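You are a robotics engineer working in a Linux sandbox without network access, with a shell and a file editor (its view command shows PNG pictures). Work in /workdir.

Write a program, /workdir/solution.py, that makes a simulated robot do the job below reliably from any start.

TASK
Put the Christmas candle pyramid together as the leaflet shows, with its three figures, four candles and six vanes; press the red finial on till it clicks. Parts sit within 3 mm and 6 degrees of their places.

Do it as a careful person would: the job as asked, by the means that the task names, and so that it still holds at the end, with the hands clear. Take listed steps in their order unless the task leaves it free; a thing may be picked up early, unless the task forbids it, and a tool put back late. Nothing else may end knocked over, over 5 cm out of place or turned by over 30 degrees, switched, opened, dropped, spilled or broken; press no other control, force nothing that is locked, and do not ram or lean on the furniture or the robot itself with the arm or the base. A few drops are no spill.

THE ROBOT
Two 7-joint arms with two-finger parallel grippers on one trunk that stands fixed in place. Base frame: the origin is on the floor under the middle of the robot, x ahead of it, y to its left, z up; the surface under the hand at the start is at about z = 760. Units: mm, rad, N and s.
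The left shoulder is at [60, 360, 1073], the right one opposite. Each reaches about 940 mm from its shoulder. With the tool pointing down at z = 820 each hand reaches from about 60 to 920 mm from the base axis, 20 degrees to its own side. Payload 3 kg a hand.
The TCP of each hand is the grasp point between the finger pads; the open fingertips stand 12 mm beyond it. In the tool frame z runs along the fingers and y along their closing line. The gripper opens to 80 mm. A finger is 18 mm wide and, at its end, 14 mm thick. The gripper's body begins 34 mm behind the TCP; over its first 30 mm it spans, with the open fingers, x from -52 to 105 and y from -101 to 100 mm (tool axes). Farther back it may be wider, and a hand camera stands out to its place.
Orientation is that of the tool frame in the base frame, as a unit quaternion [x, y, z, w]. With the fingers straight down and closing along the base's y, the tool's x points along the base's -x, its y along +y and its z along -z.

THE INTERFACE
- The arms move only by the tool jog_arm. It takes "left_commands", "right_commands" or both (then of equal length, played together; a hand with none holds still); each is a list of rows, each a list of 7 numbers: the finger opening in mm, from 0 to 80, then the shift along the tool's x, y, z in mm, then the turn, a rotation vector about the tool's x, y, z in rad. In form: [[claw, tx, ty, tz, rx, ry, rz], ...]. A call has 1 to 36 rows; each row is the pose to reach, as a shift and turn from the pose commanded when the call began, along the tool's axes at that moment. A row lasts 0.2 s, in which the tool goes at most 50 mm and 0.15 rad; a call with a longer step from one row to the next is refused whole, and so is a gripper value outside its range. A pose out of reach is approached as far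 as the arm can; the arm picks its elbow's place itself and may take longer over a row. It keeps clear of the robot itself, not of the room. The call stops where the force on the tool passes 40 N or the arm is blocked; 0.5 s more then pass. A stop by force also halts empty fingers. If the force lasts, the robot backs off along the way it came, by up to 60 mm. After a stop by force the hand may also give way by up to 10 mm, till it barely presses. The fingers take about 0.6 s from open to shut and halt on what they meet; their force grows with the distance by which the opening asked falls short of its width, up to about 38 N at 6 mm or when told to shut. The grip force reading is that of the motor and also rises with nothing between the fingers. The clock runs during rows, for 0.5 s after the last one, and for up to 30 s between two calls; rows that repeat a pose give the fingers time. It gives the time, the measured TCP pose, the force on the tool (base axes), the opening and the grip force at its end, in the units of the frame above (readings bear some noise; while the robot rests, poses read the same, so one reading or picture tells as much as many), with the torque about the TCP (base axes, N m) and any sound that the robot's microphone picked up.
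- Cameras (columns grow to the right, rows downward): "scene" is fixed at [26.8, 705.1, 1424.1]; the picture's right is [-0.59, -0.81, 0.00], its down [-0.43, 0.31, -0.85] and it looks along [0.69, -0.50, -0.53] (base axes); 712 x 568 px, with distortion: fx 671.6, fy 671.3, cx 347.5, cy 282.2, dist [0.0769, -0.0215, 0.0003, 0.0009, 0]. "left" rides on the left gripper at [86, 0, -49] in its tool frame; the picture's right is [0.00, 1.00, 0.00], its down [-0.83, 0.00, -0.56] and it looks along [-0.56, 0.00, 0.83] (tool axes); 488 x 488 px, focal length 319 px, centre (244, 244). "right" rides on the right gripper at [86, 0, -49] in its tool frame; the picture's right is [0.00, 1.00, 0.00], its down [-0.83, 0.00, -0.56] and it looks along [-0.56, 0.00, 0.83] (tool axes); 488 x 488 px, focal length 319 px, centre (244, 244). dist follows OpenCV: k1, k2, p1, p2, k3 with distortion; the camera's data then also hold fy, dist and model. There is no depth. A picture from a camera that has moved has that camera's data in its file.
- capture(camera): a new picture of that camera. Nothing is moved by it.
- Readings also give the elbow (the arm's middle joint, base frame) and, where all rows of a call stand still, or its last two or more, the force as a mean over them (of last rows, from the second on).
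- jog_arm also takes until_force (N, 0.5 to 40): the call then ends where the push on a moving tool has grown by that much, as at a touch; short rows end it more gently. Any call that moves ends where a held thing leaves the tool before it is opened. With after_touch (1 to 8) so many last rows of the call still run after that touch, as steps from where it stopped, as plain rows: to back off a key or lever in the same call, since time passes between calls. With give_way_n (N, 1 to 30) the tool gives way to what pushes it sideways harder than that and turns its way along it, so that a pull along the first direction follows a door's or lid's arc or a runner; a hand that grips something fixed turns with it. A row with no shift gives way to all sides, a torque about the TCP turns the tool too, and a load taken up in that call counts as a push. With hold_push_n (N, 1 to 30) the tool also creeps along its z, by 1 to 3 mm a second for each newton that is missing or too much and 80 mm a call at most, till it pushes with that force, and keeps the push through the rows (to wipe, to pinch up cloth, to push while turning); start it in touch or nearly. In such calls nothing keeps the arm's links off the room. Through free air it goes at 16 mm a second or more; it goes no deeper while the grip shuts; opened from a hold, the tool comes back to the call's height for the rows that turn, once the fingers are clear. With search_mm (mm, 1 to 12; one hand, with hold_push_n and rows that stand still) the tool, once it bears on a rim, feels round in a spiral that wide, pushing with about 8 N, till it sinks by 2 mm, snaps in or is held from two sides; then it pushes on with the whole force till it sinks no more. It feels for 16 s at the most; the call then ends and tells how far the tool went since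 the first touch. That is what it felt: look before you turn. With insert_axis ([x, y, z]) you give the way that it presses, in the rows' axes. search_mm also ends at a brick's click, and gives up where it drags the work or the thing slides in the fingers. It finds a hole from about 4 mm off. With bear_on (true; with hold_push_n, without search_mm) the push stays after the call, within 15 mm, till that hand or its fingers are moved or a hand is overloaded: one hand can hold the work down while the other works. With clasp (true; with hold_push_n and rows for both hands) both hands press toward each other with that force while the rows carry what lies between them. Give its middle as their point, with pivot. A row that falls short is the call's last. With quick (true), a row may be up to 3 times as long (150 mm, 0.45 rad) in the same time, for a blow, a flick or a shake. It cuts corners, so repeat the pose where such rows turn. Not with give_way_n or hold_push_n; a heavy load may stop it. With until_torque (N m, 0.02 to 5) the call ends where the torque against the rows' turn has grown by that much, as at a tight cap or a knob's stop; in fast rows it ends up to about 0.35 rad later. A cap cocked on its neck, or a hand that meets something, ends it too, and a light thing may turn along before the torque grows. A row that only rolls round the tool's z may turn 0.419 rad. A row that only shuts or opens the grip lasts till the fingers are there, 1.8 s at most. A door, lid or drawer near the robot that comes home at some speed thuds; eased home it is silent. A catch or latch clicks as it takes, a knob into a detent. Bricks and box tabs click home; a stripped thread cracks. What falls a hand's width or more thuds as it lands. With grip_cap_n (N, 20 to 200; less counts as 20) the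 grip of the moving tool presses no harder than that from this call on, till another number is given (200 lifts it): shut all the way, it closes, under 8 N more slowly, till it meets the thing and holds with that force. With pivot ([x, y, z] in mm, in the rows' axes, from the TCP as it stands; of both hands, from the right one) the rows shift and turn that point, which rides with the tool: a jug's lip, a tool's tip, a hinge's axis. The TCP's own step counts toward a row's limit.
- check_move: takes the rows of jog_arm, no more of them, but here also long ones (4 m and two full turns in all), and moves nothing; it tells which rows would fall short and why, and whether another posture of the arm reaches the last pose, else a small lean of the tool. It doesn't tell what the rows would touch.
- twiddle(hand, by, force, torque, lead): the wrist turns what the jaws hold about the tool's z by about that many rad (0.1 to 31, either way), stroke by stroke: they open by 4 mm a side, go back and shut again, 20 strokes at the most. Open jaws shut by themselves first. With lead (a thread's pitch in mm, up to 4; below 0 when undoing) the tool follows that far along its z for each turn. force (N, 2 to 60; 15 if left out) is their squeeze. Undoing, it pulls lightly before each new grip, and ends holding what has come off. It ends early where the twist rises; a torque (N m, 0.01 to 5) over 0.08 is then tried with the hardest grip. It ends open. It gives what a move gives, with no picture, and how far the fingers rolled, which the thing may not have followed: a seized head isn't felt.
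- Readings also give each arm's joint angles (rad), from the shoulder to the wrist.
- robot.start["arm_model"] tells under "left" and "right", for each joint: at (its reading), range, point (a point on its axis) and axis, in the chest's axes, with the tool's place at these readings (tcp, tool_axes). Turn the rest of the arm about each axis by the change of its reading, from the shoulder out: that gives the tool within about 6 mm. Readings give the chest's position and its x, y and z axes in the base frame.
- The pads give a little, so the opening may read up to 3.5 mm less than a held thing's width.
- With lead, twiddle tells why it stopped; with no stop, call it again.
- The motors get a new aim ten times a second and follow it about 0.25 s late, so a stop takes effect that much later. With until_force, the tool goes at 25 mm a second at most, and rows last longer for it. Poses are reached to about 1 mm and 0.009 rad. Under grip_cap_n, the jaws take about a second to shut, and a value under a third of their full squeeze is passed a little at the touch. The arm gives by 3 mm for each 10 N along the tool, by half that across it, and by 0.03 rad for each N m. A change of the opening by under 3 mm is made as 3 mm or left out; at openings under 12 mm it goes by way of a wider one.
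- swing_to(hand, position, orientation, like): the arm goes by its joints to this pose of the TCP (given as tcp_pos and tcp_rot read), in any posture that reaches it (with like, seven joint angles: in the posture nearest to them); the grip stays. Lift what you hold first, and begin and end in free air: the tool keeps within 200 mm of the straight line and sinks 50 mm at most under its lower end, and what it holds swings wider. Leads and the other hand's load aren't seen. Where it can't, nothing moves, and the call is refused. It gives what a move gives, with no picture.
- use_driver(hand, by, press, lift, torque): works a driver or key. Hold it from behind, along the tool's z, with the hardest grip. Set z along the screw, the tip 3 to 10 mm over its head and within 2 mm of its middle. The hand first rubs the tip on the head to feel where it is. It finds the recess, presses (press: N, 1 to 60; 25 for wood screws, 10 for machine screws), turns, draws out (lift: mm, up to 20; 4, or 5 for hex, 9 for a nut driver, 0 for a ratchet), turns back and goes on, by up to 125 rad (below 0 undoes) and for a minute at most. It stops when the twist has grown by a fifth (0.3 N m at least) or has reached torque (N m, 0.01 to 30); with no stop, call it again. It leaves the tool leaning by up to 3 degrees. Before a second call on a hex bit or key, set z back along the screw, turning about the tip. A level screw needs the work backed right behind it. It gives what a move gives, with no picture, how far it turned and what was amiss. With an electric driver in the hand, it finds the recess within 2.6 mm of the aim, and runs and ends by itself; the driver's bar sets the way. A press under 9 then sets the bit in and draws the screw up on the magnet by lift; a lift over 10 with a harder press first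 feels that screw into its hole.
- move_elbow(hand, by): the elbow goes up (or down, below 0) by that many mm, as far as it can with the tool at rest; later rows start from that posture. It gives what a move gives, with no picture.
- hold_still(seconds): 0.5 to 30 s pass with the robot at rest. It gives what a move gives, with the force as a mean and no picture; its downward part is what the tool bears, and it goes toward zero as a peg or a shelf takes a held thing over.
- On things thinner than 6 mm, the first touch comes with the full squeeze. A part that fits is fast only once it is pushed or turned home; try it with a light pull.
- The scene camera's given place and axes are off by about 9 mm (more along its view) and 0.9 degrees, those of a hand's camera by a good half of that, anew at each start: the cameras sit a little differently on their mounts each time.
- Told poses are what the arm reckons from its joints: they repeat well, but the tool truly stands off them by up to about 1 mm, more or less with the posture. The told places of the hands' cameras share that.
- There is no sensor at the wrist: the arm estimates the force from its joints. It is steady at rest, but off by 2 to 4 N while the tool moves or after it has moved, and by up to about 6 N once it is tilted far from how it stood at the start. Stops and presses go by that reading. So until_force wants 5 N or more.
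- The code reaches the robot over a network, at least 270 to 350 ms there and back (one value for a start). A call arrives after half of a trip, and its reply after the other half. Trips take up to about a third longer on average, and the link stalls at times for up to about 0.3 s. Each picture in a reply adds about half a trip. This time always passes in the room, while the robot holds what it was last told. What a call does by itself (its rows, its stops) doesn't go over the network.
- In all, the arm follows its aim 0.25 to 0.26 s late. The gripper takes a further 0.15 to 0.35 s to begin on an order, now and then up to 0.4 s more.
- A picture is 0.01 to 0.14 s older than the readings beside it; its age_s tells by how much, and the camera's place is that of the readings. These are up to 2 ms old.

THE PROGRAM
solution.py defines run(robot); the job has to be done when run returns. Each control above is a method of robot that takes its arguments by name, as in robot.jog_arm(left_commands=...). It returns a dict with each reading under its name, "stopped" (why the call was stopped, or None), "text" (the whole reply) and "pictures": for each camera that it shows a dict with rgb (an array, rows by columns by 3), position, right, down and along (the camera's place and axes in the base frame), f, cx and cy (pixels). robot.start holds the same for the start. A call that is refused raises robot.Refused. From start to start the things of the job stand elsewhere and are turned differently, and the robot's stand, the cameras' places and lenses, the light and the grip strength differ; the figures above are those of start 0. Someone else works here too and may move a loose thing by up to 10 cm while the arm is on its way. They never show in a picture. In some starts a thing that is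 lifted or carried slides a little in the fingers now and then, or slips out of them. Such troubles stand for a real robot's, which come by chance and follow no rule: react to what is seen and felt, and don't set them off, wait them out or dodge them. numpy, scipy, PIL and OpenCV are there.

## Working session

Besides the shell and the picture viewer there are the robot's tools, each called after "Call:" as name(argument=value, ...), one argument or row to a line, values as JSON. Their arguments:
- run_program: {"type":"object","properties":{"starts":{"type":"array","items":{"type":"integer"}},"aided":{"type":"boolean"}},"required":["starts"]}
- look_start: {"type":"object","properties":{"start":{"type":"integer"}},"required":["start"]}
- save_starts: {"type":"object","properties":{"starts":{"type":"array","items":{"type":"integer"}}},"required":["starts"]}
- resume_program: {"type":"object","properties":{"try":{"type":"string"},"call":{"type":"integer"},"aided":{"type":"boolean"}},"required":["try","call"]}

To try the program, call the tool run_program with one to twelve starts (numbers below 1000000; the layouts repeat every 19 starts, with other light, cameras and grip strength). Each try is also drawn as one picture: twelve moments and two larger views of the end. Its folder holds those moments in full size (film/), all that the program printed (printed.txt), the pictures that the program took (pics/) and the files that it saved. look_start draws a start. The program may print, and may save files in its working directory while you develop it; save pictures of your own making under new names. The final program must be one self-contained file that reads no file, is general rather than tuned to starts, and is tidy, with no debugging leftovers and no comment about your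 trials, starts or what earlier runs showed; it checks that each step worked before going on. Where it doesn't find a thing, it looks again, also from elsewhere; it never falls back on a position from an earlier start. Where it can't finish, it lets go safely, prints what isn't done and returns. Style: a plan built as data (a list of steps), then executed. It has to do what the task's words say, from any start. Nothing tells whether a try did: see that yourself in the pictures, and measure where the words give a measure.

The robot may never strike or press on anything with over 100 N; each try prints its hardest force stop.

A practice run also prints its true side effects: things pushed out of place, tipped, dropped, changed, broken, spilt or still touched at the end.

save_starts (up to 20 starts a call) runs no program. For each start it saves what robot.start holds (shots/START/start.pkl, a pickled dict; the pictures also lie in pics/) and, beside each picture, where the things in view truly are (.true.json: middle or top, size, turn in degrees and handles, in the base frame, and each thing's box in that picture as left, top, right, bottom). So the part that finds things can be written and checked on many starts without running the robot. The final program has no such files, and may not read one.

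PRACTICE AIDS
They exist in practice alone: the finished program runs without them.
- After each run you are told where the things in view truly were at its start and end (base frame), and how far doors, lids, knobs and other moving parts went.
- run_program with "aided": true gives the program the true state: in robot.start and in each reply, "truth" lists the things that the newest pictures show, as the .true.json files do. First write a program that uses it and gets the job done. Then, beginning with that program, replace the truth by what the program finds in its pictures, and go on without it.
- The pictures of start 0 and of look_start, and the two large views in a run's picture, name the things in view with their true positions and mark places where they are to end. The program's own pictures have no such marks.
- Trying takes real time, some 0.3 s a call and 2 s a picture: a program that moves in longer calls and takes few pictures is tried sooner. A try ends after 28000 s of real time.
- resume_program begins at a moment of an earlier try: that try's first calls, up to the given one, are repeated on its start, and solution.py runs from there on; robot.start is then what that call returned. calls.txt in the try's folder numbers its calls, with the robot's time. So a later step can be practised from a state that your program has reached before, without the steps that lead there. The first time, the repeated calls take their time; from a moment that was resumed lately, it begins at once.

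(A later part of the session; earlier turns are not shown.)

```bash
cd /workdir && cat src/h_plan.py
```

```text
# ---------------------------------------------------------------- choosing arms and grips

HAND_OVER = 4.0
HOVER = 3.5
MEETING_SPOTS = list(itertools.product((590, 640), (-180, -60, 60, 180, 300), (880, 990)))


def openings(grip):
    return [min(80.0, max(13.0, grip.span + spare)) for spare in (16, 10, 6)]


def crowding(gap):
    return 2.5 / (gap + 0.8) if gap > 0 else np.inf


def shunning(thing, tools):
    """The cost of tool poses that are like those at which something has gone wrong with the thing."""
    cost = np.zeros(tools.shape[:-2])
    for miss in thing.misses:
        alike = np.abs(np.einsum('...ij,ij->...j', tools[..., :3, :3], miss.tool[:3, :3]))[..., 1:].min(-1) > 0.93
        cost += 3 * (alike & (np.linalg.norm(tools[..., :3, 3] - miss.tool[:3, 3], axis=-1) < 12))
    return cost


class Hold:
    """An arm's grip on a thing at some pose, and how the hand gets there and away.

    The open hand passes the gate. With the thing it passes the pose straight above, and the outlet."""

    def __init__(self, arm, thing, grip, pose, tool, joints):
        self.arm, self.thing, self.grip, self.pose, self.tool, self.joints = arm, thing, grip, pose, tool, joints
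        self.opening = self.gate = self.above = self.outlet = None

    def find_opening(self, space):
        """Finds how wide the fingers may open here; gives the cost."""
        if space.hand_gap(self.tool, openings(self.grip)[-1], True, 1) < 0 or space.arm_gap(self.arm.side, self.joints) < 3:
            return np.inf
        space = Space(space.bodies + [(self.thing.shape, self.pose)])
        cost, self.opening = min((crowding(space.hand_gap(self.tool, opening, reach=10)) + 0.35 * k, opening)
                                 for k, opening in enumerate(openings(self.grip)))
        return cost

    def find_gate(self, space):
        """Finds the way for the open hand, if there is one."""
        space = Space(space.bodies + [(self.thing.shape, self.pose)])
        self.gate = way_out(space, self.arm.side, self.tool, self.joints, self.opening, least=40)
        return self.gate

    def find_outlet(self, space, rise=None):
        """Finds the way for the hand with the thing in it, which first rises so far or else till it is free."""
        load = apply(inv(self.grip.settled), self.thing.shape.skin(4))
        if space.gap(apply(self.tool, load), reach=0) < space.gap(apply(self.pose, self.thing.shape.skin(4)), reach=0) - 6:
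            return None
        for height in np.arange(3, 60, 3) if rise is None else np.linspace(0, rise, 6)[1:]:
            self.above = shift(0, 0, height) @ self.tool
            if space.hand_gap(self.above, self.grip.width, reach=3) < 0:
                return None
            if rise is None and space.gap(apply(self.above, load), reach=5) > 2:
                break
        self.outlet = way_out(space, self.arm.side, self.above, self.joints, self.grip.width, load)
        return self.outlet

    def bodies(self):
        """The room that the arm needs for all this."""
        stations = [(self.tool, self.joints), self.gate] + [self.outlet] * bool(self.outlet)
        return [body for tool, joints in stations for body in arm_bodies(self.arm.side, joints, tool, self.opening)]


class Holds:
    """An arm's grips on a thing at any of some poses. A cost is only a lower bound until that hold is checked."""

    def __init__(self, bodies, arm, thing, poses, grips, rise=None, penalties=0.0, spins=None):
        self.space, self.arm, self.thing, self.grips, self.rise, self.checked = Space(bodies), arm, thing, grips, rise, {}
        finer = (0, 2.5, 5, 7.5) if thing.kind.round and len(grips) == 1 else (0,)
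        spins = spins or [spin @ turn('z', angle) for spin in thing.kind.spins for angle in finer]
        self.poses = np.array([pose @ spin for pose in poses for spin in spins])
        self.tools = self.poses @ np.array([grip.pose for grip in grips])[:, None]
        tools = self.tools.reshape(-1, 4, 4)
        likely = (within_reach(arm.side, tools) & self.space.screen(tools, 0, 2)).reshape(len(grips), -1)
        self.joints, self.costs = np.zeros((*likely.shape, 7)), np.full(likely.shape, np.inf)
        self.joints[likely], self.costs[likely] = postures(arm.side, self.tools[likely], samples=48)
        self.costs = (0.5 * self.costs + np.repeat(np.broadcast_to(penalties, len(poses)), len(spins))
                      + np.array([[grip.cost / 2 + sum(miss.grip is grip for miss in thing.misses)] for grip in grips])
                      + shunning(thing, self.tools))
        if rise:
            self.costs += np.maximum(np.degrees(np.arccos(np.clip(-self.tools[..., 2, 2], -1, 1))) - thing.kind.lean, 0) / 4

    def best(self, g):
        """The best hold with a grip, or None if checking has changed the costs."""
        k = self.costs[g].argmin()
        hold = self.checked.get((g, k))
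        if hold is None:
            hold = self.checked[g, k] = Hold(self.arm, self.thing, self.grips[g], self.poses[k], self.tools[g, k],
                                             self.joints[g, k])
            self.costs[g, k] += hold.find_opening(self.space)
            return None
        if not hold.outlet and not (hold.find_gate(self.space) and hold.find_outlet(self.space, self.rise)):
            self.costs[g, k] = np.inf
            return None
        return hold


class InHand:
    """A hold that an arm already has."""

    def __init__(self, arm, thing, grip):
        self.arm, self.thing, self.grips, self.costs = arm, thing, [grip], np.zeros((1, 1))

    def best(self, _):
        return self


@functools.lru_cache(maxsize=None)
def offerings(side):
    """Tool poses over the table at which an arm can easily offer a thing, with their joint angles and costs."""
    tools = np.array([shift(*spot) @ turn('z', azimuth) @ turn('y', slope) @ turn('z', roll) for spot in MEETING_SPOTS
                      for azimuth in range(0, 360, 20) for slope in range(70, 171, 20) for roll in range(0, 360, 30)])
    tools = tools[(tools[:, 2, :3] @ KNUCKLES.T).min(1) + tools[:, 2, 3] > TABLE + 70]
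    joints, costs = postures(side, tools, samples=24)
    costs = 0.5 * costs + (tools[:, 2, 3] - 880) / 300 + (640 - tools[:, 0, 3]) / 200
    best = np.argsort(costs)[:6000:3]
    return tools[best], joints[best], costs[best]


class Meetings:
    """The ways to pass a thing from one of some grips to any grip of the other hand; costs are as with Holds."""

    def __init__(self, bodies, source, taker):
        self.bodies, self.source, self.taker, self.thing = bodies, source, taker, source.thing
        self.costs = np.full((len(source.grips), len(self.thing.kind.grips)), HAND_OVER)
        self.screened, self.checked = {}, {}

    def best(self, a, b):
        """The giver's hold and the taker's, or None if checking has changed the costs."""
        if (a, b) in self.checked:
            return self.checked[a, b]
        kind, given = self.thing.kind, self.source.grips[a]
        spins = np.array(kind.spins[::3 if kind.round else 1])
        if a not in self.screened:
            tools = inv(given.pose) @ spins @ np.array([grip.pose for grip in kind.grips])[:, None]
            probes = np.array([np.vstack([KNUCKLES] + [(x, y, z) for x in (-8, 8) for z in (10, -5, -25) for y in
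                                                       np.multiply((-1, 1), grip.width / 2 + 8)]) for grip in kind.grips])
            points = np.einsum('gsij,gpj->gspi', tools[..., :3, :3], probes) + tools[..., None, :3, 3]
            gaps = hand_shape(round(given.width + 4)).gap(points.reshape(-1, 3), 12).reshape(points.shape[:3]).min(2)
            self.screened[a] = np.where(gaps > 2, np.minimum(gaps, 12) - tools[..., 2, 2], -np.inf)
            self.costs[a, gaps.max(1) <= 2] = np.inf
            return None
        cost, self.checked[a, b] = min(
            (self.meet(given, kind.grips[b], spins[k]) for k in np.argsort(-self.screened[a][b])[:2]
             if self.screened[a][b, k] > 0), key=lambda found: found[0])
        self.costs[a, b] += cost
        return None

    def meet(self, given, taken, spin):
        """The cost of passing between two grips, and the two holds."""
        giver, relative = self.source.arm, inv(given.pose) @ spin @ taken.pose
        if Space([(hand_shape(round(given.width)), np.eye(4))]).hand_gap(relative, openings(taken)[-1], reach=5) < 0.5:
            return np.inf, None
        tools, joints, costs = offerings(giver.side)
        others, efforts = postures(self.taker.side, tools @ relative, samples=24)
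        costs = costs + shunning(self.thing, tools)
        space, load, tries = Space(self.bodies), apply(inv(given.pose), self.thing.shape.skin(6)), 0
        for k in np.argsort(costs + 0.5 * efforts)[:150]:
            if efforts[k] == np.inf or tries == 3:
                break
            if (space.lets_pass(giver.side, joints[k], given.width, load)
                    and space.lets_pass(self.taker.side, others[k], taken.width)):
                pose, tries = tools[k] @ inv(given.pose), tries + 1
                give = Hold(giver, self.thing, given, pose, tools[k], joints[k])
                take = Hold(self.taker, self.thing, taken, pose @ spin, tools[k] @ relative, others[k])
                spaces = [Space(self.bodies + arm_bodies(hold.arm.side, hold.joints, hold.tool, hold.grip.width))
                          for hold in (take, give)]
                cost = give.find_opening(spaces[0]) + take.find_opening(spaces[1])
                if cost < np.inf and give.find_gate(spaces[0]) and take.find_gate(spaces[1]):
                    return cost / 2 + max(0.0, costs[k] + 0.5 * efforts[k] - 2) / 2, (give, take)
        return np.inf, None


def buried(bench, thing):
    """Does another loose part lie over the thing?"""
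    others = [(other.shape, other.pose) for other in bench.things if other is not thing and other.kind.grips]
    points = apply(thing.pose, thing.shape.skin(4))
    gaps = [Space(others).gap(points + height * UP, reach=3) for height in (0, 4, 8, 14, 22, 32)]
    return min(gaps) < min(gaps[0], 0) - 0.5


def search(ways, limit=30.0):
    """The cheapest of some ways, each as sources, meetings (or None) and targets; it checks as little as it can.

    Gives its cost and the holds for picking the thing up, for handing it over (or None) and for putting it in."""

    def cheapest(source, meetings, target):
        first, last = source.costs.min(1), target.costs.min(1)
        if meetings is None:
            return (first + last).min(), (first + last).argmin(), (first + last).argmin()
        totals = first[:, None] + meetings.costs + last
        return totals.min(), *np.unravel_index(totals.argmin(), totals.shape)

    queue = [(0.0, k) for k in range(len(ways))] + [(limit, -1)]
    while queue[0][0] < limit:
        k = heapq.heappop(queue)[1]
        (source, meetings, target), (cost, a, b) = ways[k], cheapest(*ways[k])
        if cost <= queue[0][0]:
            pick = source.best(a)
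            put = pick and (isinstance(target, Relay) or target.best(b))
            passing = put and meetings and meetings.best(a, b)
            if put and (not meetings or passing and target.best(b)):
                return cost, pick, passing, target.best(b)
        heapq.heappush(queue, (cost, k))
    return None


def present_hold(thing):
    return InHand(thing.parent, thing, Grip(inv(thing.pose) @ thing.parent.pose, thing.parent.width + 1))


def choose(bench, things, seats, rise, penalties=0.0):
    """The best way to bring one of the things to one of the seats, straight down from so high."""
    bodies, held = bench.bodies(things if len(things) == 1 else ()), things[0].parent in bench.arms
    sources = [present_hold(things[0])] if held else [
        Holds(bench.bodies([thing]), arm, thing, [thing.pose], thing.kind.grips, None, 6 * buried(bench, thing))
        for thing in things for arm in bench.arms]
    places = {arm: Holds(bodies, arm, things[0], seats, sources[0].grips if arm is things[0].parent else things[0].kind.grips,
                         rise, penalties) for arm in bench.arms}
    return search([(source, None, places[source.arm]) for source in sources]
                  + [(source, Meetings(bodies, source, bench.other(source.arm)), places[bench.other(source.arm)])
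                     for source in sources])


class Relay:
    """The grips of an arm from which the other one can take a thing back and put it in; costs are as with Holds."""

    def __init__(self, bodies, arm, places):
        self.bodies, self.arm, self.places, self.checked = bodies, arm, places, {}
        self.costs = np.array([[grip.cost / 2] for grip in places.grips])

    def best(self, g):
        if g not in self.checked:
            source = InHand(self.arm, self.places.thing, self.places.grips[g])
            self.checked[g] = search([(source, Meetings(self.bodies, source, self.places.arm), self.places)], 14.0)
            self.costs[g] += 0 if self.checked[g] else np.inf
        return self.checked[g]


def choose_relay(bench, thing, seats, rise):
    """A way to give a held thing to the other hand so that this one can take it back with a better grip."""
    source, bodies, other = present_hold(thing), bench.bodies(), bench.other(thing.parent)
    places = Holds(bodies, source.arm, thing, seats, thing.kind.grips, rise)
    return search([(source, Meetings(bodies, source, other), Relay(bodies, other, places))])


PAD_ZONE = np.array([(-8.85, 8.85), (-5.1, 12.0)])


def slants(thing, count):
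    """Random tool poses from above, each with some point of the thing between its pads."""
    tools = np.tile(np.eye(4), (count, 1, 1))
    angles = RANDOM.uniform((0, 115, -35), (360, 245, 35), (count, 3))
    tools[:, :3, :3] = Rotation.from_euler('ZYX', angles, degrees=True).as_matrix()
    tools[:, :3, 3] = (RANDOM.choice(apply(thing.pose, thing.shape.skin(1.5)), count)
                       - np.einsum('nij,nj->ni', tools[:, :3, :3], RANDOM.uniform((-5, 0, 0), (5, 0, 10), (count, 3))))
    return tools


def rough_grips(thing, tools):
    """The grips that these tool poses give: where the pads meet opposite spots, or a thin plate that they square up."""
    poses, skin = inv(thing.pose) @ tools, thing.shape.skin(1.5)
    points = ((skin - poses[:, None, :3, 3]) @ poses[:, :3, :3]).astype(np.float32)
    across, y = points[..., ::2], points[..., 1]
    depth = np.minimum(across - PAD_ZONE[:, 0], PAD_ZONE[:, 1] - across).min(2)
    high, low = np.where(depth > 0, y, -99).max(1), np.where(depth > 0, y, 99).min(1)
    span, y = high - low, y - (high + low)[:, None] / 2

    def mean(values, chosen):
        return np.einsum('np,npk->nk', chosen / np.maximum(chosen.sum(1, keepdims=True), 1), values)

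    touching = [(depth > 0) & (side * y > span[:, None] / 2 - 0.7) for side in (1, -1)]
    slope = np.linalg.norm(mean(across, touching[0]) - mean(across, touching[1]), axis=1) / np.maximum(span, 1)
    firm = np.min([np.where(spots, depth, 0).max(1) for spots in touching], axis=0)
    centre = mean(points, depth > 0)
    spread = (points - centre[:, None]) * (depth > 0)[..., None]
    sizes, axes = np.linalg.eigh(spread.transpose(0, 2, 1) @ spread / np.maximum((depth > 0).sum(1), 1)[:, None, None])
    normals = axes[:, :, 0] * np.sign(axes[:, 1:2, 0])
    skew = np.degrees(np.arccos(np.minimum(normals[:, 1], 1)))
    fouled = ((np.abs(across[..., 0]) < 11) & (across[..., 1] < -5.1) & (np.abs(y) > span[:, None] / 2 + 4)).any(1)
    thin, grips = (sizes[:, 0] < 1.1) & (sizes[:, 1] > 5) & (skew < 42), []
    for k in np.flatnonzero(~fouled & (span < 68) & (thin | (slope < 0.4) & (firm > 2.5) & (span > 5))):
        pose, lever = poses[k] @ shift(0, (high[k] + low[k]) / 2), np.linalg.norm(poses[k, :3, 3] - thing.shape.middle)
        if thin[k]:
            square = from_vector(np.r_[centre[k], unit(np.cross((0, 1, 0), normals[k])) * np.radians(skew[k])])
            grips.append(Grip(pose, 1.9, 3 * (skew[k] / 40) ** 2 + 20 / sizes[k, 1], span[k],
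                              poses[k] @ square @ shift(-centre[k, 0], 0, -centre[k, 2])))
        else:
            grips.append(Grip(pose, span[k], 2 + 12 * slope[k] + 10 / firm[k] + lever / 40))
    return grips


def choose_any(bench, things):
    """The best hold for just picking one of the things up; the harder that is, the more grips are tried."""
    for count in (0, 4000, 40000, 400000):
        sources = []
        for thing, arm in itertools.product(things, bench.arms):
            bodies, grips = bench.bodies([thing]), thing.kind.grips
            if count:
                tools = slants(thing, count)
                tools = tools[within_reach(arm.side, tools)]
                tools = tools[Space(bodies).screen(tools, 14, 1)][:12000]
                grips = [grip for k in range(0, len(tools), 200) for grip in rough_grips(thing, tools[k:k + 200])]
            if grips:
                sources.append(Holds(bodies, arm, thing, [thing.pose], grips, None, 6 * buried(bench, thing),
                                     [np.eye(4)] if count else None))
        while sources:
            source = min(sources, key=lambda source: source.costs.min())
            if source.costs.min() > (6 if count < 40000 else 10 if count == 40000 else 30):
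                break
            hold = source.best(source.costs.min(1).argmin())
            if hold:
                return hold
    return None


def choose_crank(bench, host, degrees):
    """The best hold on a thing in the host for turning that by so much, and the holds along the way."""
    riders = [thing for thing in bench.things if thing.parent is host]
    fixed = bench.bodies(riders + [host])
    sources = [Holds(bench.bodies([rider]), arm, rider, [rider.pose], rider.kind.grips)
               for rider in riders for arm in bench.arms if not arm.held]
    moves = [host.pose @ turn('z', angle) @ inv(host.pose) for angle in np.linspace(0, degrees, int(abs(degrees) / 6) + 2)]
    while True:
        source = min(sources, key=lambda source: source.costs.min())
        if source.costs.min() > 12:
            raise Trouble(f'there is no way to turn the {host.kind.name}')
        g, k = np.unravel_index(source.costs.argmin(), source.costs.shape)
        arc = [source.best(g)]
        if not arc[0]:
            continue
        source.costs[g, k], (hold,) = np.inf, arc
        for move in moves[1:]:
            (joints,), (cost,) = postures(hold.arm.side, move @ hold.tool, arc[-1].joints)
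            if (cost > 6 or np.abs(joints - arc[-1].joints).max() > 0.35
                    or Space(fixed).hand_gap(move @ hold.tool, hold.opening, reach=3) < 1):
                break
            arc.append(Hold(hold.arm, hold.thing, hold.grip, move @ hold.pose, move @ hold.tool, joints))
        else:
            space = Space(fixed + [(thing.shape, moves[-1] @ thing.pose) for thing in riders + [host] if thing is not hold.thing])
            if arc[-1].find_opening(space) < np.inf and arc[-1].find_gate(space):
                return hold, arc


def free_spots(bench, thing, lay):
    """Poses in which a thing could lie so on the table or a mat, well clear of all else, the handiest first."""
    mats, middle = bench.all_of(MAT), bench.all_of(BASE)[0].middle
    others = Space([(other.shape, other.pose) for other in bench.things if other is not thing and other.kind is not MAT])
    yaws, found = [0] if thing.kind.round and lay[2, 2] > 0.99 else range(0, 360, 45), []
    for x, y, yaw in itertools.product((600, 640, 680), range(-420, 421, 60), yaws):
        pose = shift(x, middle[1] + y, TABLE) @ turn('z', yaw) @ shift(*-apply(lay, thing.shape.middle)[:2]) @ lay
        points = apply(pose, thing.shape.skin(12))
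        over = np.min([mat.shape.gap(apply(inv(mat.pose), points * (1, 1, 0) + (0, 0, TABLE + 5))) for mat in mats], axis=0)
        if (over.max() < -4 or over.min() > 8) and points[:, 0].min() > NEAR + 25:
            pose = shift(0, 0, 10 * (over.max() < 0)) @ pose
            room = others.gap(apply(pose, thing.shape.skin(12)), reach=70)
            if room > 25:
                found.append((abs(middle[1] + y) / 300 - room / 40, len(found), pose))
    return [pose for _, _, pose in sorted(found)]


@contextlib.contextmanager
def supposing(thing, parent, pose):
    """Lets a thing be somewhere else while a plan is tried out."""
    before = dict(vars(thing))
    thing.put(parent, pose)
    try:
        yield
    finally:
        vars(thing).update(before)


def ways_down(bench, thing):
    """Ways to set a held thing down, each unlike those before."""
    for lay in thing.kind.lays:
        spots = free_spots(bench, thing, lay)
        for _ in range(8):
            way = spots and choose(bench, [thing], spots[:60], HOVER, np.arange(len(spots[:60])) / 30)
            if not way:
                spots = spots[60:]
                continue
            yield way
            down = way[3].pose
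            spots = [spot for spot in spots if distance(spot, down) > 130
                     or apart(thing.kind, shift(*down[:3, 3] - spot[:3, 3]) @ spot, down) > 5]


def choose_detour(bench, thing, seats, rise):
    """A way to set a held thing down so that it can then be taken to one of the seats."""
    for way in ways_down(bench, thing):
        with supposing(thing, None, way[3].pose):
            if choose(bench, [thing], seats, rise):
                return way
    return None
```

```bash
cd /workdir && cat src/i_work.py
```

```text
# ---------------------------------------------------------------- picking up, handing over and putting in

IN_HAND = (1.5, 0.3, 1.5, 1.5, 3, 1.5)
SEATED = (0.5, 0.5, 0.5, 0.5, 0.5, 3)
GLIMPSED = 0.15
BACKLASH = 1.3


def agreement(pictures, things):
    """The share of the things' edges that the pictures bear out; inner edges that don't show count for little."""
    found, sought = 0.0, 10.0
    for picture, shape, chain in sightings_of(pictures, things):
        _, pixels, normals = visible_edges(picture, shape, chain)
        if len(pixels):
            offset, clear = edge_offsets(picture, pixels, normals, 1.5)
            matched = clear * np.exp(-(offset / 1.1) ** 2)
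            inner = picture.sample([pixels + 4 * normals, pixels - 4 * normals], outline_mask(picture, [(shape, chain)])).all(0)
            found, sought = found + matched.sum(), sought + np.where(inner, 0.3 + 0.7 * matched, 1).sum()
    return found / sought


def sightings_of(pictures, things):
    return [(picture, shape, chain) for picture in pictures for shape, chain in picture.covers
            if any(chain[-1] is thing.rest for thing in things)]


def refit(pictures, things, arms=(), loosely=1.0, reach=3):
    """Corrects the poses of the things, and of the arms, by the pictures.

    Tells how well the first thing agrees with them, along with those of the others that sit on it."""
    free = [thing.play.trust(np.multiply(thing.slack, loosely if thing is things[0] else 1)) for thing in things]
    free += [arm.chain[0].trust((0.6, 0.1)) for arm in arms]
    fit(sightings_of(pictures, things), [each for each in (10, 8, 6, 4, 3, 2, 1.5, 1.5) if each <= reach])
    for guess in free:
        guess.trust(None)
    return agreement(pictures, [thing for thing in things if things[0] in (thing, thing.parent)])


def track(pictures, things, arms=(), nudges=()):
    """Refits the first of the things, which may have moved a little, e.g. by one of the nudges; else it is lost."""
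    guesses, same = [thing.play for thing in things] + [arm.chain[0] for arm in arms], np.eye(4)
    before, start, results = [guess.pose for guess in guesses], things[0].pose, []
    for loosely, reach, nudge in [(1, 3, same), (1, 6, same), (3, 10, same)] + [(2, 10, nudge) for nudge in nudges]:
        for guess, pose in zip(guesses, [before[0] @ nudge] + before[1:]):
            guess.pose = pose
        share = refit(pictures, things, arms, loosely, reach)
        share -= min(0.05, apart(things[0].kind, start, things[0].pose) / 200)
        results.append((share, [guess.pose for guess in guesses]))
        if len(results) > 1 and max(result[0] for result in results) > 0.7:
            break
    share, poses = max(results, key=lambda result: result[0])
    for guess, pose in zip(guesses, poses if share > things[0].plainness else before):
        guess.pose = pose
    if share <= things[0].plainness:
        raise Lost(things[0])


SLIDES = [shift(x, 0, z) @ turn('y', angle) for x, z, angle in (
    (6, 0, 0), (-6, 0, 0), (0, 0, 12), (0, 0, -12), (0, 6, 0), (0, -6, 0), (0, 12, 0), (0, 0, 25), (0, 0, -25))]
TWISTS = [turn('z', angle) for angle in (8, -8, 16, -16, 25, -25)]


@contextlib.contextmanager
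def trying(*holds):
    """If something goes wrong with these holds, others are preferred from then on."""
    try:
        yield
    except Trouble:
        holds[0].thing.misses += holds
        raise


def make_room(bench, hold):
    """Parks the other arm if it is in the way of a hold."""
    other = bench.other(hold.arm)
    if not Space(hold.bodies()).lets_pass(other.side, other.joints, other.width, bench.load(other)):
        bench.park(other)


def close_in(bench, hold, offset, helpers=()):
    """Brings the open hand from the gate round the thing, steering by pictures, and shuts it."""
    arm, thing, grip = hold.arm, hold.thing, hold.grip
    if arm.opening > hold.opening + 8:
        bench.clear_off(arm)
        arm.go(opening=hold.opening)
    bench.travel(arm, *hold.gate)
    pictures, away = [bench.look(helper) for helper in helpers], unit(hold.gate[0][:3, 3] - hold.tool[:3, 3])
    for back in (22, 0):
        pictures.append(bench.look(arm))
        track(pictures, [thing], [arm] if helpers else [])
        tool = thing.pose @ offset
        if distance(tool, hold.tool) > 7 or angle_between(tool, hold.tool) > 10:
            arm.line((hold.gate[0], 10))
            raise Trouble(f'the {thing.kind.name} lies otherwise than planned for')
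        arm.go((shift(*back * away) @ tool, 9 if back else 5), opening=hold.opening, **{} if back else {'until_force': 10})
    short = distance(arm.pose, tool)
    if short < 4:
        arm.go(opening=0.0)
    if short >= 4 or not max(0.7, grip.width - 4.5) < arm.width < grip.span + 3:
        width = arm.width
        let_go(hold)
        raise Trouble(f'the fingers stopped {short:.0f} mm short and {width:.0f} mm wide at the {thing.kind.name}')
    arm.held = thing
    thing.put(arm, arm.pose @ inv(grip.settled), arm.pose, IN_HAND)


def check_hold(bench, arm, nudges=()):
    track([bench.look(arm)], [arm.held], nudges=list(nudges) + SLIDES)


def pick(bench, hold):
    arm = hold.arm
    make_room(bench, hold)
    close_in(bench, hold, inv(hold.thing.pose) @ hold.tool)
    arm.line((shift(*hold.above[:3, 3] - hold.tool[:3, 3]) @ arm.pose, 4), (hold.outlet[0], 12))
    check_hold(bench, arm, [inv(hold.grip.pose) @ hold.grip.settled])


def let_go(hold):
    """Opens the hand and draws it back to the gate."""
    arm, away = hold.arm, hold.gate[0][:3, 3] - hold.tool[:3, 3]
    arm.held = None
    arm.line((shift(*12 * unit(away)) @ arm.pose, 5), (shift(*away) @ arm.pose, 12), opening=hold.opening)


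def hand_over(bench, give, take):
    offset = inv(give.pose) @ take.tool
    make_room(bench, give)
    bench.travel(give.arm, give.tool, give.joints)
    close_in(bench, take, offset, [give.arm])
    let_go(give)
    check_hold(bench, take.arm)


def misfit(thing, seat):
    """How far a thing is from a seat, in mm and degrees, and the spin of it that fits best."""
    spin = min(thing.kind.spins, key=lambda spin: angle_between(thing.pose, seat @ spin))
    if thing.kind.round:
        spin = spin @ turn('z', yaw_of(inv(seat @ spin) @ thing.pose))
    return distance(thing.pose, seat @ spin), angle_between(thing.pose, seat @ spin), spin


def seat_in(thing, host, seat, exactly=False):
    """From now on the thing rides on its host."""
    thing.put(host, seat if exactly else thing.pose @ inv(misfit(thing, seat)[2]), seat, SEATED)


def press_home(arm):
    """Pushes the held thing straight down, harder and harder, till it clicks; tells whether it did."""
    start, clicked = arm.pose, False
    for depth in (11, 17, 24, 32):
        stopped = arm.go((shift(0, 0, -depth) @ start, 1.0), yields=50, until_force=30)
        clicked = any(sound in arm.reply['text'].partition('heard')[2] for sound in ('snap', 'click'))
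        if clicked or stopped:
            break
    arm.go((arm.pose, 3), yields=50)
    return clicked


def place(bench, hold, step, host):
    """Lines the held thing up over its seat while the other camera watches, lowers it in and lets go."""
    arm, thing, watcher, (base,) = hold.arm, hold.thing, bench.other(hold.arm), bench.all_of(BASE)
    goal, lags = inv(host.pose) @ hold.pose, []
    seat = min(step.seats, key=lambda seat: np.linalg.norm(apply(seat, thing.shape.middle) - apply(goal, thing.shape.middle)))
    mouth = apply(host.pose @ seat, (0, 0, step.mouth))
    beside = [other for other in bench.things if other is not host and other.parent and other.parent not in bench.arms
              and (other.kind in step.guides or other.shape.gap(apply(inv(other.pose), [mouth]))[0] < 15)]

    def pose_at(height, guide=None):
        pose = host.pose @ shift(0, 0, height) @ goal
        if guide:
            axis = bench.all_of(guide)[0].pose
            pose[:3, 3] = apply(axis, (0, 0, (pose[2, 3] - axis[2, 3]) / axis[2, 2]))
        return pose

    def tool_at(height, guide=None):
        return pose_at(height, guide) @ inv(thing.pose) @ arm.pose

    def measure():
        pictures = [bench.look(arm), bench.look(watcher)]
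        track(pictures, [thing, host] + beside, bench.arms, SLIDES)
        return pictures

    def line_up(height, guide, lead):
        for _ in range(5):
            arm.line(*lead, (shift(1, 1, 4) @ tool_at(height, guide), 5), (tool_at(height + 1.5, guide), 2),
                     (tool_at(height, guide), 2), until_force=10)
            measure()
            lags.append(to_vector(inv(arm.told) @ arm.aim))
            arm.lag, lead = arm.told @ from_vector(np.mean(lags, axis=0)) @ inv(arm.told), []
            entry = apply(inv(goal) @ seat, (0, 0, step.mouth - step.depth - HOVER))
            off = apply(thing.pose, entry) - apply(pose_at(height, guide), entry)
            if np.linalg.norm(off[:2]) < step.within and abs(off[2]) < 1 and misfit(thing, host.pose @ seat)[1] < 0.8:
                return

    make_room(bench, hold)
    bench.travel(arm, *hold.outlet)
    skin = apply(shift(0, 0, step.depth + HOVER) @ hold.pose, thing.shape.skin(12))
    points = np.vstack([square_round(mouth, 8), square_round(mouth, 4), skin[np.linspace(0, len(skin) - 1, 8).astype(int)]])
    bench.watch(watcher, points, 150, [hold.tool @ CAMERA], hold.bodies(), [thing, host], 30)
    if agreement(measure(), [base]) < GLIMPSED and host is base:
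        raise Lost(base)
    for guide, height in step.guides.items():
        line_up(height + HOVER, guide, [(tool_at(step.rise, guide), 9)])
        arm.go((tool_at(height - 6, guide), 1.5), until_force=7)
    lead = []
    for _ in range(step.tries):
        line_up(step.depth + HOVER, None, lead)
        arm.go((tool_at(max(step.depth - 3, 0)), 1.5), (tool_at(min(step.depth, 3) / 2), 4), (tool_at(-1.0), 1.2),
               until_force=7)
        measure()
        gap = misfit(thing, host.pose @ seat)[0]
        if gap <= step.short + step.snap and (not step.snap or press_home(arm)):
            break
        lead = [(shift(0, 0, step.depth + HOVER - gap) @ arm.pose, 3)]
    else:
        arm.line(*lead, (tool_at(step.rise + 3), 4), (hold.outlet[0], 12))
        raise Trouble(f'the {thing.kind.name} stopped {gap:.1f} mm short')
    seat_in(thing, host, host.pose @ seat, bool(step.snap))
    let_go(hold)
    measure()


def put_down(bench, hold):
    """Lays the held thing on the table."""
    arm, thing = hold.arm, hold.thing
    make_room(bench, hold)
    bench.travel(arm, *hold.outlet)
    check_hold(bench, arm)
    tool = hold.pose @ inv(thing.pose) @ arm.pose
    arm.line((shift(0, 0, HOVER + 2) @ tool, 8))
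    arm.go((shift(0, 0, -1) @ tool, 1.2), until_force=6)
    thing.put(None, thing.pose)
    let_go(hold)
    track([bench.look(arm)], [thing])


def riders_of(bench, host):
    return [thing for thing in bench.things if thing.parent is host]


def turn_by(bench, host, degrees):
    """Turns the turntable or the hub about the spindle, by a thing that sits in it."""
    degrees += BACKLASH * np.sign(degrees)
    hold, arc = choose_crank(bench, host, degrees)
    arm, rider = hold.arm, hold.thing
    seated = (host, rider.play, rider.rest, rider.slack)
    with trying(hold):
        make_room(bench, hold)
        make_room(bench, arc[-1])
        close_in(bench, hold, inv(rider.pose) @ hold.tool)
        rider.parent, rider.play, rider.rest, rider.slack = seated
        arm.held, start, tool = None, host.pose, arm.pose
        arm.go(*[(start @ turn('z', angle) @ inv(start) @ tool, 6) for angle in np.linspace(0, degrees, len(arc))[1:]],
               until_force=12)
        host.put(host.parent, start @ turn('z', yaw_of(arm.pose @ inv(tool))), start, host.slack)
        let_go(arc[-1])
        track([bench.look(arm)], [host] + riders_of(bench, host), [arm], TWISTS)
```

```bash
cd /workdir && cat src/j_job.py
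```

```text
# ---------------------------------------------------------------- the job

class Put:
    """Parts of some kind go straight down into the seats of their host, so deep.

    A part has to be lined up within so many mm; mouth is the height over the seat at which it is watched.
    It may end so many mm short and degrees askew, and needs a firm push over the last mm of its snap.
    Before that it may have to pass over guides, each at some height, from as high as rise."""

    def __init__(self, kind, host, seats, depth, within, mouth=None, askew=4.5, snap=0.0, guides=None, rise=None):
        self.kind, self.host, self.seats, self.depth, self.within = kind, host, seats, depth, within
        self.mouth, self.guides, self.rise = mouth or depth + 3, guides or {}, rise or depth + HOVER
        self.askew, self.snap, self.short, self.tries = askew, snap, 2.3, 3
        self.name, self.needed, self.patience = f'put a {kind.name} on the {host.name}', True, 6 + 2 * len(seats)

    def occupants(self, bench):
        """Each seat in the base frame, and the part that is in it or None."""
        host = bench.all_of(self.host)[0]
        return [(seat, next((thing for thing in riders_of(bench, host) if thing.kind is self.kind and
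                             np.linalg.norm(apply(seat, thing.shape.middle) - thing.middle) < 19), None))
                for seat in host.pose @ np.array(self.seats)]

    def free_seats(self, bench):
        return [seat for seat, thing in self.occupants(bench) if not thing]

    def loose(self, bench):
        return [thing for thing in bench.all_of(self.kind) if not thing.parent]

    def fits(self, thing, seat):
        gap, angle, _ = misfit(thing, seat)
        return gap <= self.short and angle <= self.askew

    def check(self, bench):
        """A part that seems to sit badly is looked at again; it counts as loose while it does."""
        for seat, thing in [] if self.snap else self.occupants(bench):
            if thing and not self.fits(thing, seat):
                track(look_closer(bench, thing.middle, 30, 170, but=[thing]), [thing])
                if not self.fits(thing, seat):
                    thing.put(None, thing.pose)
                    raise Trouble('the {} sits {:.1f} mm and {:.0f} degrees off'.format(thing.kind.name, *misfit(thing, seat)))
            for other in [] if thing else self.loose(bench):
                if self.fits(other, seat):
                    seat_in(other, bench.all_of(self.host)[0], seat)

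    def choose(self, bench, things):
        """The best way to a free seat; those that are easy to reach are saved for the awkward parts that come last."""
        seats, middle = self.free_seats(bench), bench.all_of(BASE)[0].middle
        ease = [1.5 + 1.5 * unit((seat[:3, 3] - middle)[:2]) @ (-0.77, 0.64) for seat in seats]
        return choose(bench, things, seats, self.rise, np.subtract(ease, min(ease)))

    def turn_host(self, bench, things):
        """Turns the hub if that brings a free seat to where it can be reached; tells whether it did."""
        host = bench.all_of(self.host)[0]
        for degrees in (60, -60, 120, -120, 180) if self.host is HUB and riders_of(bench, host) else ():
            with supposing(host, host.parent, host.pose @ turn('z', degrees)):
                way = self.choose(bench, things)
            if way:
                turn_by(bench, host, np.clip(degrees, -60, 60))
                return True
        return False

    def fetch(self, bench):
        """Picks up a part; one that sits badly in a seat comes first."""
        things, seats = self.loose(bench), self.free_seats(bench)
        things = [thing for thing in things if any(distance(thing.pose, seat) < 20 for seat in seats)] or things
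        way = self.choose(bench, things)
        if way or not self.turn_host(bench, things):
            hold = way[1] if way else choose_any(bench, things)
            if not hold:
                raise Lost(RANDOM.choice(things), 'cannot be picked up as it seems to lie')
            with trying(hold):
                pick(bench, hold)

    def deliver(self, bench, thing):
        """Puts the held part in, or else passes it on or lays it down for a better grip."""
        way, seats = self.choose(bench, [thing]), self.free_seats(bench)
        if way and not way[2]:
            with trying(way[3]):
                return place(bench, way[3], self, bench.all_of(self.host)[0])
        for detour in (choose_relay, choose_detour) if self.kind is VANE else (choose_detour, choose_relay):
            way = way or detour(bench, thing, seats, self.rise)
        if way:
            with trying(*way[2] or way[3:]):
                hand_over(bench, *way[2]) if way[2] else put_down(bench, way[3])
        elif not self.turn_host(bench, [thing]):
            set_down(bench, thing.parent)
            raise Trouble(f'there is no way to {self.name}')

    def advance(self, bench):
        """Does the next thing toward this step; tells whether it is done."""
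        self.check(bench)
        if not self.free_seats(bench):
            return True
        held = [arm.held for arm in bench.arms if arm.held]
        self.deliver(bench, held[0]) if held else self.fetch(bench)
        return False


class Turn:
    """The turntable or the hub is turned to stand as the leaflet shows it."""

    def __init__(self, kind):
        self.kind, self.name, self.needed, self.patience = kind, f'turn the {kind.name} as drawn', False, 2

    def advance(self, bench):
        host, base = bench.all_of(self.kind)[0], bench.all_of(BASE)[0]
        degrees = min((yaw_of(inv(host.pose @ spin) @ base.pose) for spin in self.kind.spins), key=abs)
        if abs(degrees) > 2.5:
            turn_by(bench, host, np.clip(degrees, -60, 60))
        return abs(degrees) <= 2.5


class LookOver:
    """The whole pyramid is looked at from both sides, so that the later steps can put right what has shifted."""

    name, needed, patience = 'look the pyramid over', False, 1

    def advance(self, bench):
        pictures = []
        for arm in bench.arms:
            bench.park(bench.other(arm))
            for height, elevation in ((50, 20), (190, 45)):
                points = square_round(bench.all_of(BASE)[0].middle + height * UP, 60)
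                bench.watch(arm, points, 280, [picture.pose for picture in pictures], but=bench.things, elevation=elevation)
                pictures.append(bench.look(arm))
        for host in bench.all_of(TURNTABLE) + bench.all_of(HUB):
            with contextlib.suppress(Lost):
                track(pictures, [host] + riders_of(bench, host), nudges=TWISTS)
        for thing in list(bench.things):
            if thing.parent and thing.kind in (SPRUCE, BEAR, CANDLE, VANE):
                try:
                    track(pictures, [thing])
                except Lost:
                    find_again(bench, thing)
        return True


FIGURE_SEATS = [recess @ shift(0, 0, -6) @ turn('z', 90) for recess in RECESSES]
PUT_SPRUCES = [Put(SPRUCE, TURNTABLE, [seat], depth=6, within=0.3) for seat in FIGURE_SEATS[1:]]
PUT_BEAR = Put(BEAR, TURNTABLE, FIGURE_SEATS[:1], depth=6, within=0.3, askew=5)
PUT_CANDLES = [Put(CANDLE, BASE, [CUPS[k] @ shift(0, 0, 0.8)], depth=13.2, within=0.6) for k in (0, 3, 2, 1)]
PUT_VANES = Put(VANE, HUB, SLOTS, depth=14.7, within=0.5, mouth=3, askew=7.5)
PLAN = [
    Put(TURNTABLE, BASE, [shift(0, 0, 22) @ turn('z', 120)], depth=0, within=0.5),
    Put(SPINDLE, BASE, [shift(0, 0, 6)], depth=46, within=0.9),
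    *PUT_SPRUCES,
    Turn(TURNTABLE),
    PUT_BEAR,
    *[Put(PILLAR, BASE, [seat @ shift(0, 0, -11)], depth=11, within=0.6) for seat in PILLAR_HOLES],
    Put(BEAM, BASE, [shift(0, 0, 148)], depth=11, within=0.3, guides={SPINDLE: 30}, rise=70),
    *PUT_CANDLES,
    Put(HUB, SPINDLE, [shift(0, 0, 172.4)], depth=35.6, within=0.45),
    PUT_VANES,
    Put(FINIAL, SPINDLE, [shift(0, 0, 199)], depth=9, within=0.35, snap=2),
    LookOver(),
    *PUT_SPRUCES, PUT_BEAR, *PUT_CANDLES, PUT_VANES,
    Turn(HUB),
    Turn(TURNTABLE),
]
ANY_HEIGHT = (0, 10, 18, 25, 33)


def set_down(bench, arm):
    """Lays down what a hand holds: as planned if there is a way, and else as it hangs, till it touches."""
    thing = arm.held
    for way in itertools.islice(ways_down(bench, thing), 4):
        if not way[2]:
            with contextlib.suppress(Trouble):
                return put_down(bench, way[3])
    if arm.held:
        tools = np.array([shift(*spot[:2, 3], TABLE + 130) @ turn('z', yaw) @ DOWN
                          for spot in free_spots(bench, thing, thing.kind.lays[0])[:24] for yaw in (0, 90, -90)])
        joints, costs = postures(arm.side, tools)
        best = np.argmin(costs + np.arange(len(costs)) / 20)
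        bench.travel(arm, tools[best], joints[best])
        arm.go((shift(0, 0, -125) @ tools[best], 4), until_force=6)
        arm.held = None
        thing.put(None, thing.pose)
        arm.go((tools[best], 10), opening=min(80.0, arm.width + 25))


def find_in_hand(bench, arm):
    """Looks from all sides at a thing that has moved in the fingers; tells whether it was made out."""
    bench.clear_off(arm)
    swings = [turn('y', angle) @ slide for angle in (0, 50, -50, 90, -90) for slide in SLIDES[:2] + SLIDES[4:6]]
    with contextlib.suppress(Trouble):
        pictures = bench.look_round(bench.other(arm), square_round(arm.pose[:3, 3], 25), 170, 2, [arm.held], 20)
        track(pictures + [bench.look(arm)], [arm.held], bench.arms, SLIDES + swings)
        return True
    return False


def find_again(bench, thing):
    """Searches for a thing in the hand that held it, else where it was last seen, and else all round that place."""
    arm = thing.parent if thing.parent in bench.arms else None
    if arm and arm.width > 0.7:
        if find_in_hand(bench, arm):
            return
        set_down(bench, arm)
    elif arm:
        arm.held = None
    else:
        before = thing.pose
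        with contextlib.suppress(Lost):
            track(look_closer(bench, thing.middle, thing.shape.radius, max(170, 2 * thing.shape.radius), but=[thing]), [thing])
            thing.plainness *= 0.85 if apart(thing.kind, before, thing.pose) < 4 else 1
            return
    middle, slack = thing.middle, thing.slack if thing.kind is BASE else LOOSE
    thing.put(None, thing.pose)
    place_in_list = bench.things.index(thing)
    pictures = look_closer(bench, np.r_[middle[:2], TABLE + 20], 100, 280, 3)
    bench.things.remove(thing)
    for picture in pictures:
        picture.covers = [cover for cover in picture.covers if cover[1][-1] is not thing.rest]
    try:
        (found,) = seek(bench, pictures, thing.kind, 1, middle[:2] - 140, middle[:2] + 140,
                        None if thing.kind is BASE else ANY_HEIGHT)
        bench.things.remove(found)
        thing.put(None, found.pose, slack=slack)
    finally:
        bench.things.insert(place_in_list, thing)
        colour_maps.cache_clear()


def carry_out(bench, step):
    """Works at a step till it is done; what is lost on the way is searched for."""
    troubles, lost = 0, None
    for _ in range(12 * step.patience):
        try:
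            if lost:
                find_again(bench, lost)
            lost = None
            if step.advance(bench):
                return
        except Trouble as trouble:
            print(f'{step.name}: {trouble}')
            troubles += 4 if lost else 1
            lost = trouble.thing if isinstance(trouble, Lost) else lost
            if troubles > step.patience:
                break
    raise Trouble(f'it could not {step.name}')


def stand_back(bench):
    for arm in bench.arms:
        with contextlib.suppress(Trouble):
            if arm.held:
                set_down(bench, arm)
        with contextlib.suppress(Trouble):
            bench.park(arm)


def run(robot):
    bench, undone = Bench(robot), list(PLAN)
    try:
        survey(bench)
        for step in PLAN:
            with contextlib.suppress(*[] if step.needed else [Trouble]):
                carry_out(bench, step)
                undone.remove(step)
    except Trouble as trouble:
        print(f'Giving up: {trouble}')
    stand_back(bench)
    print('Not done: ' + '; '.join(step.name for step in undone) if undone else 'The pyramid is put together.')
```

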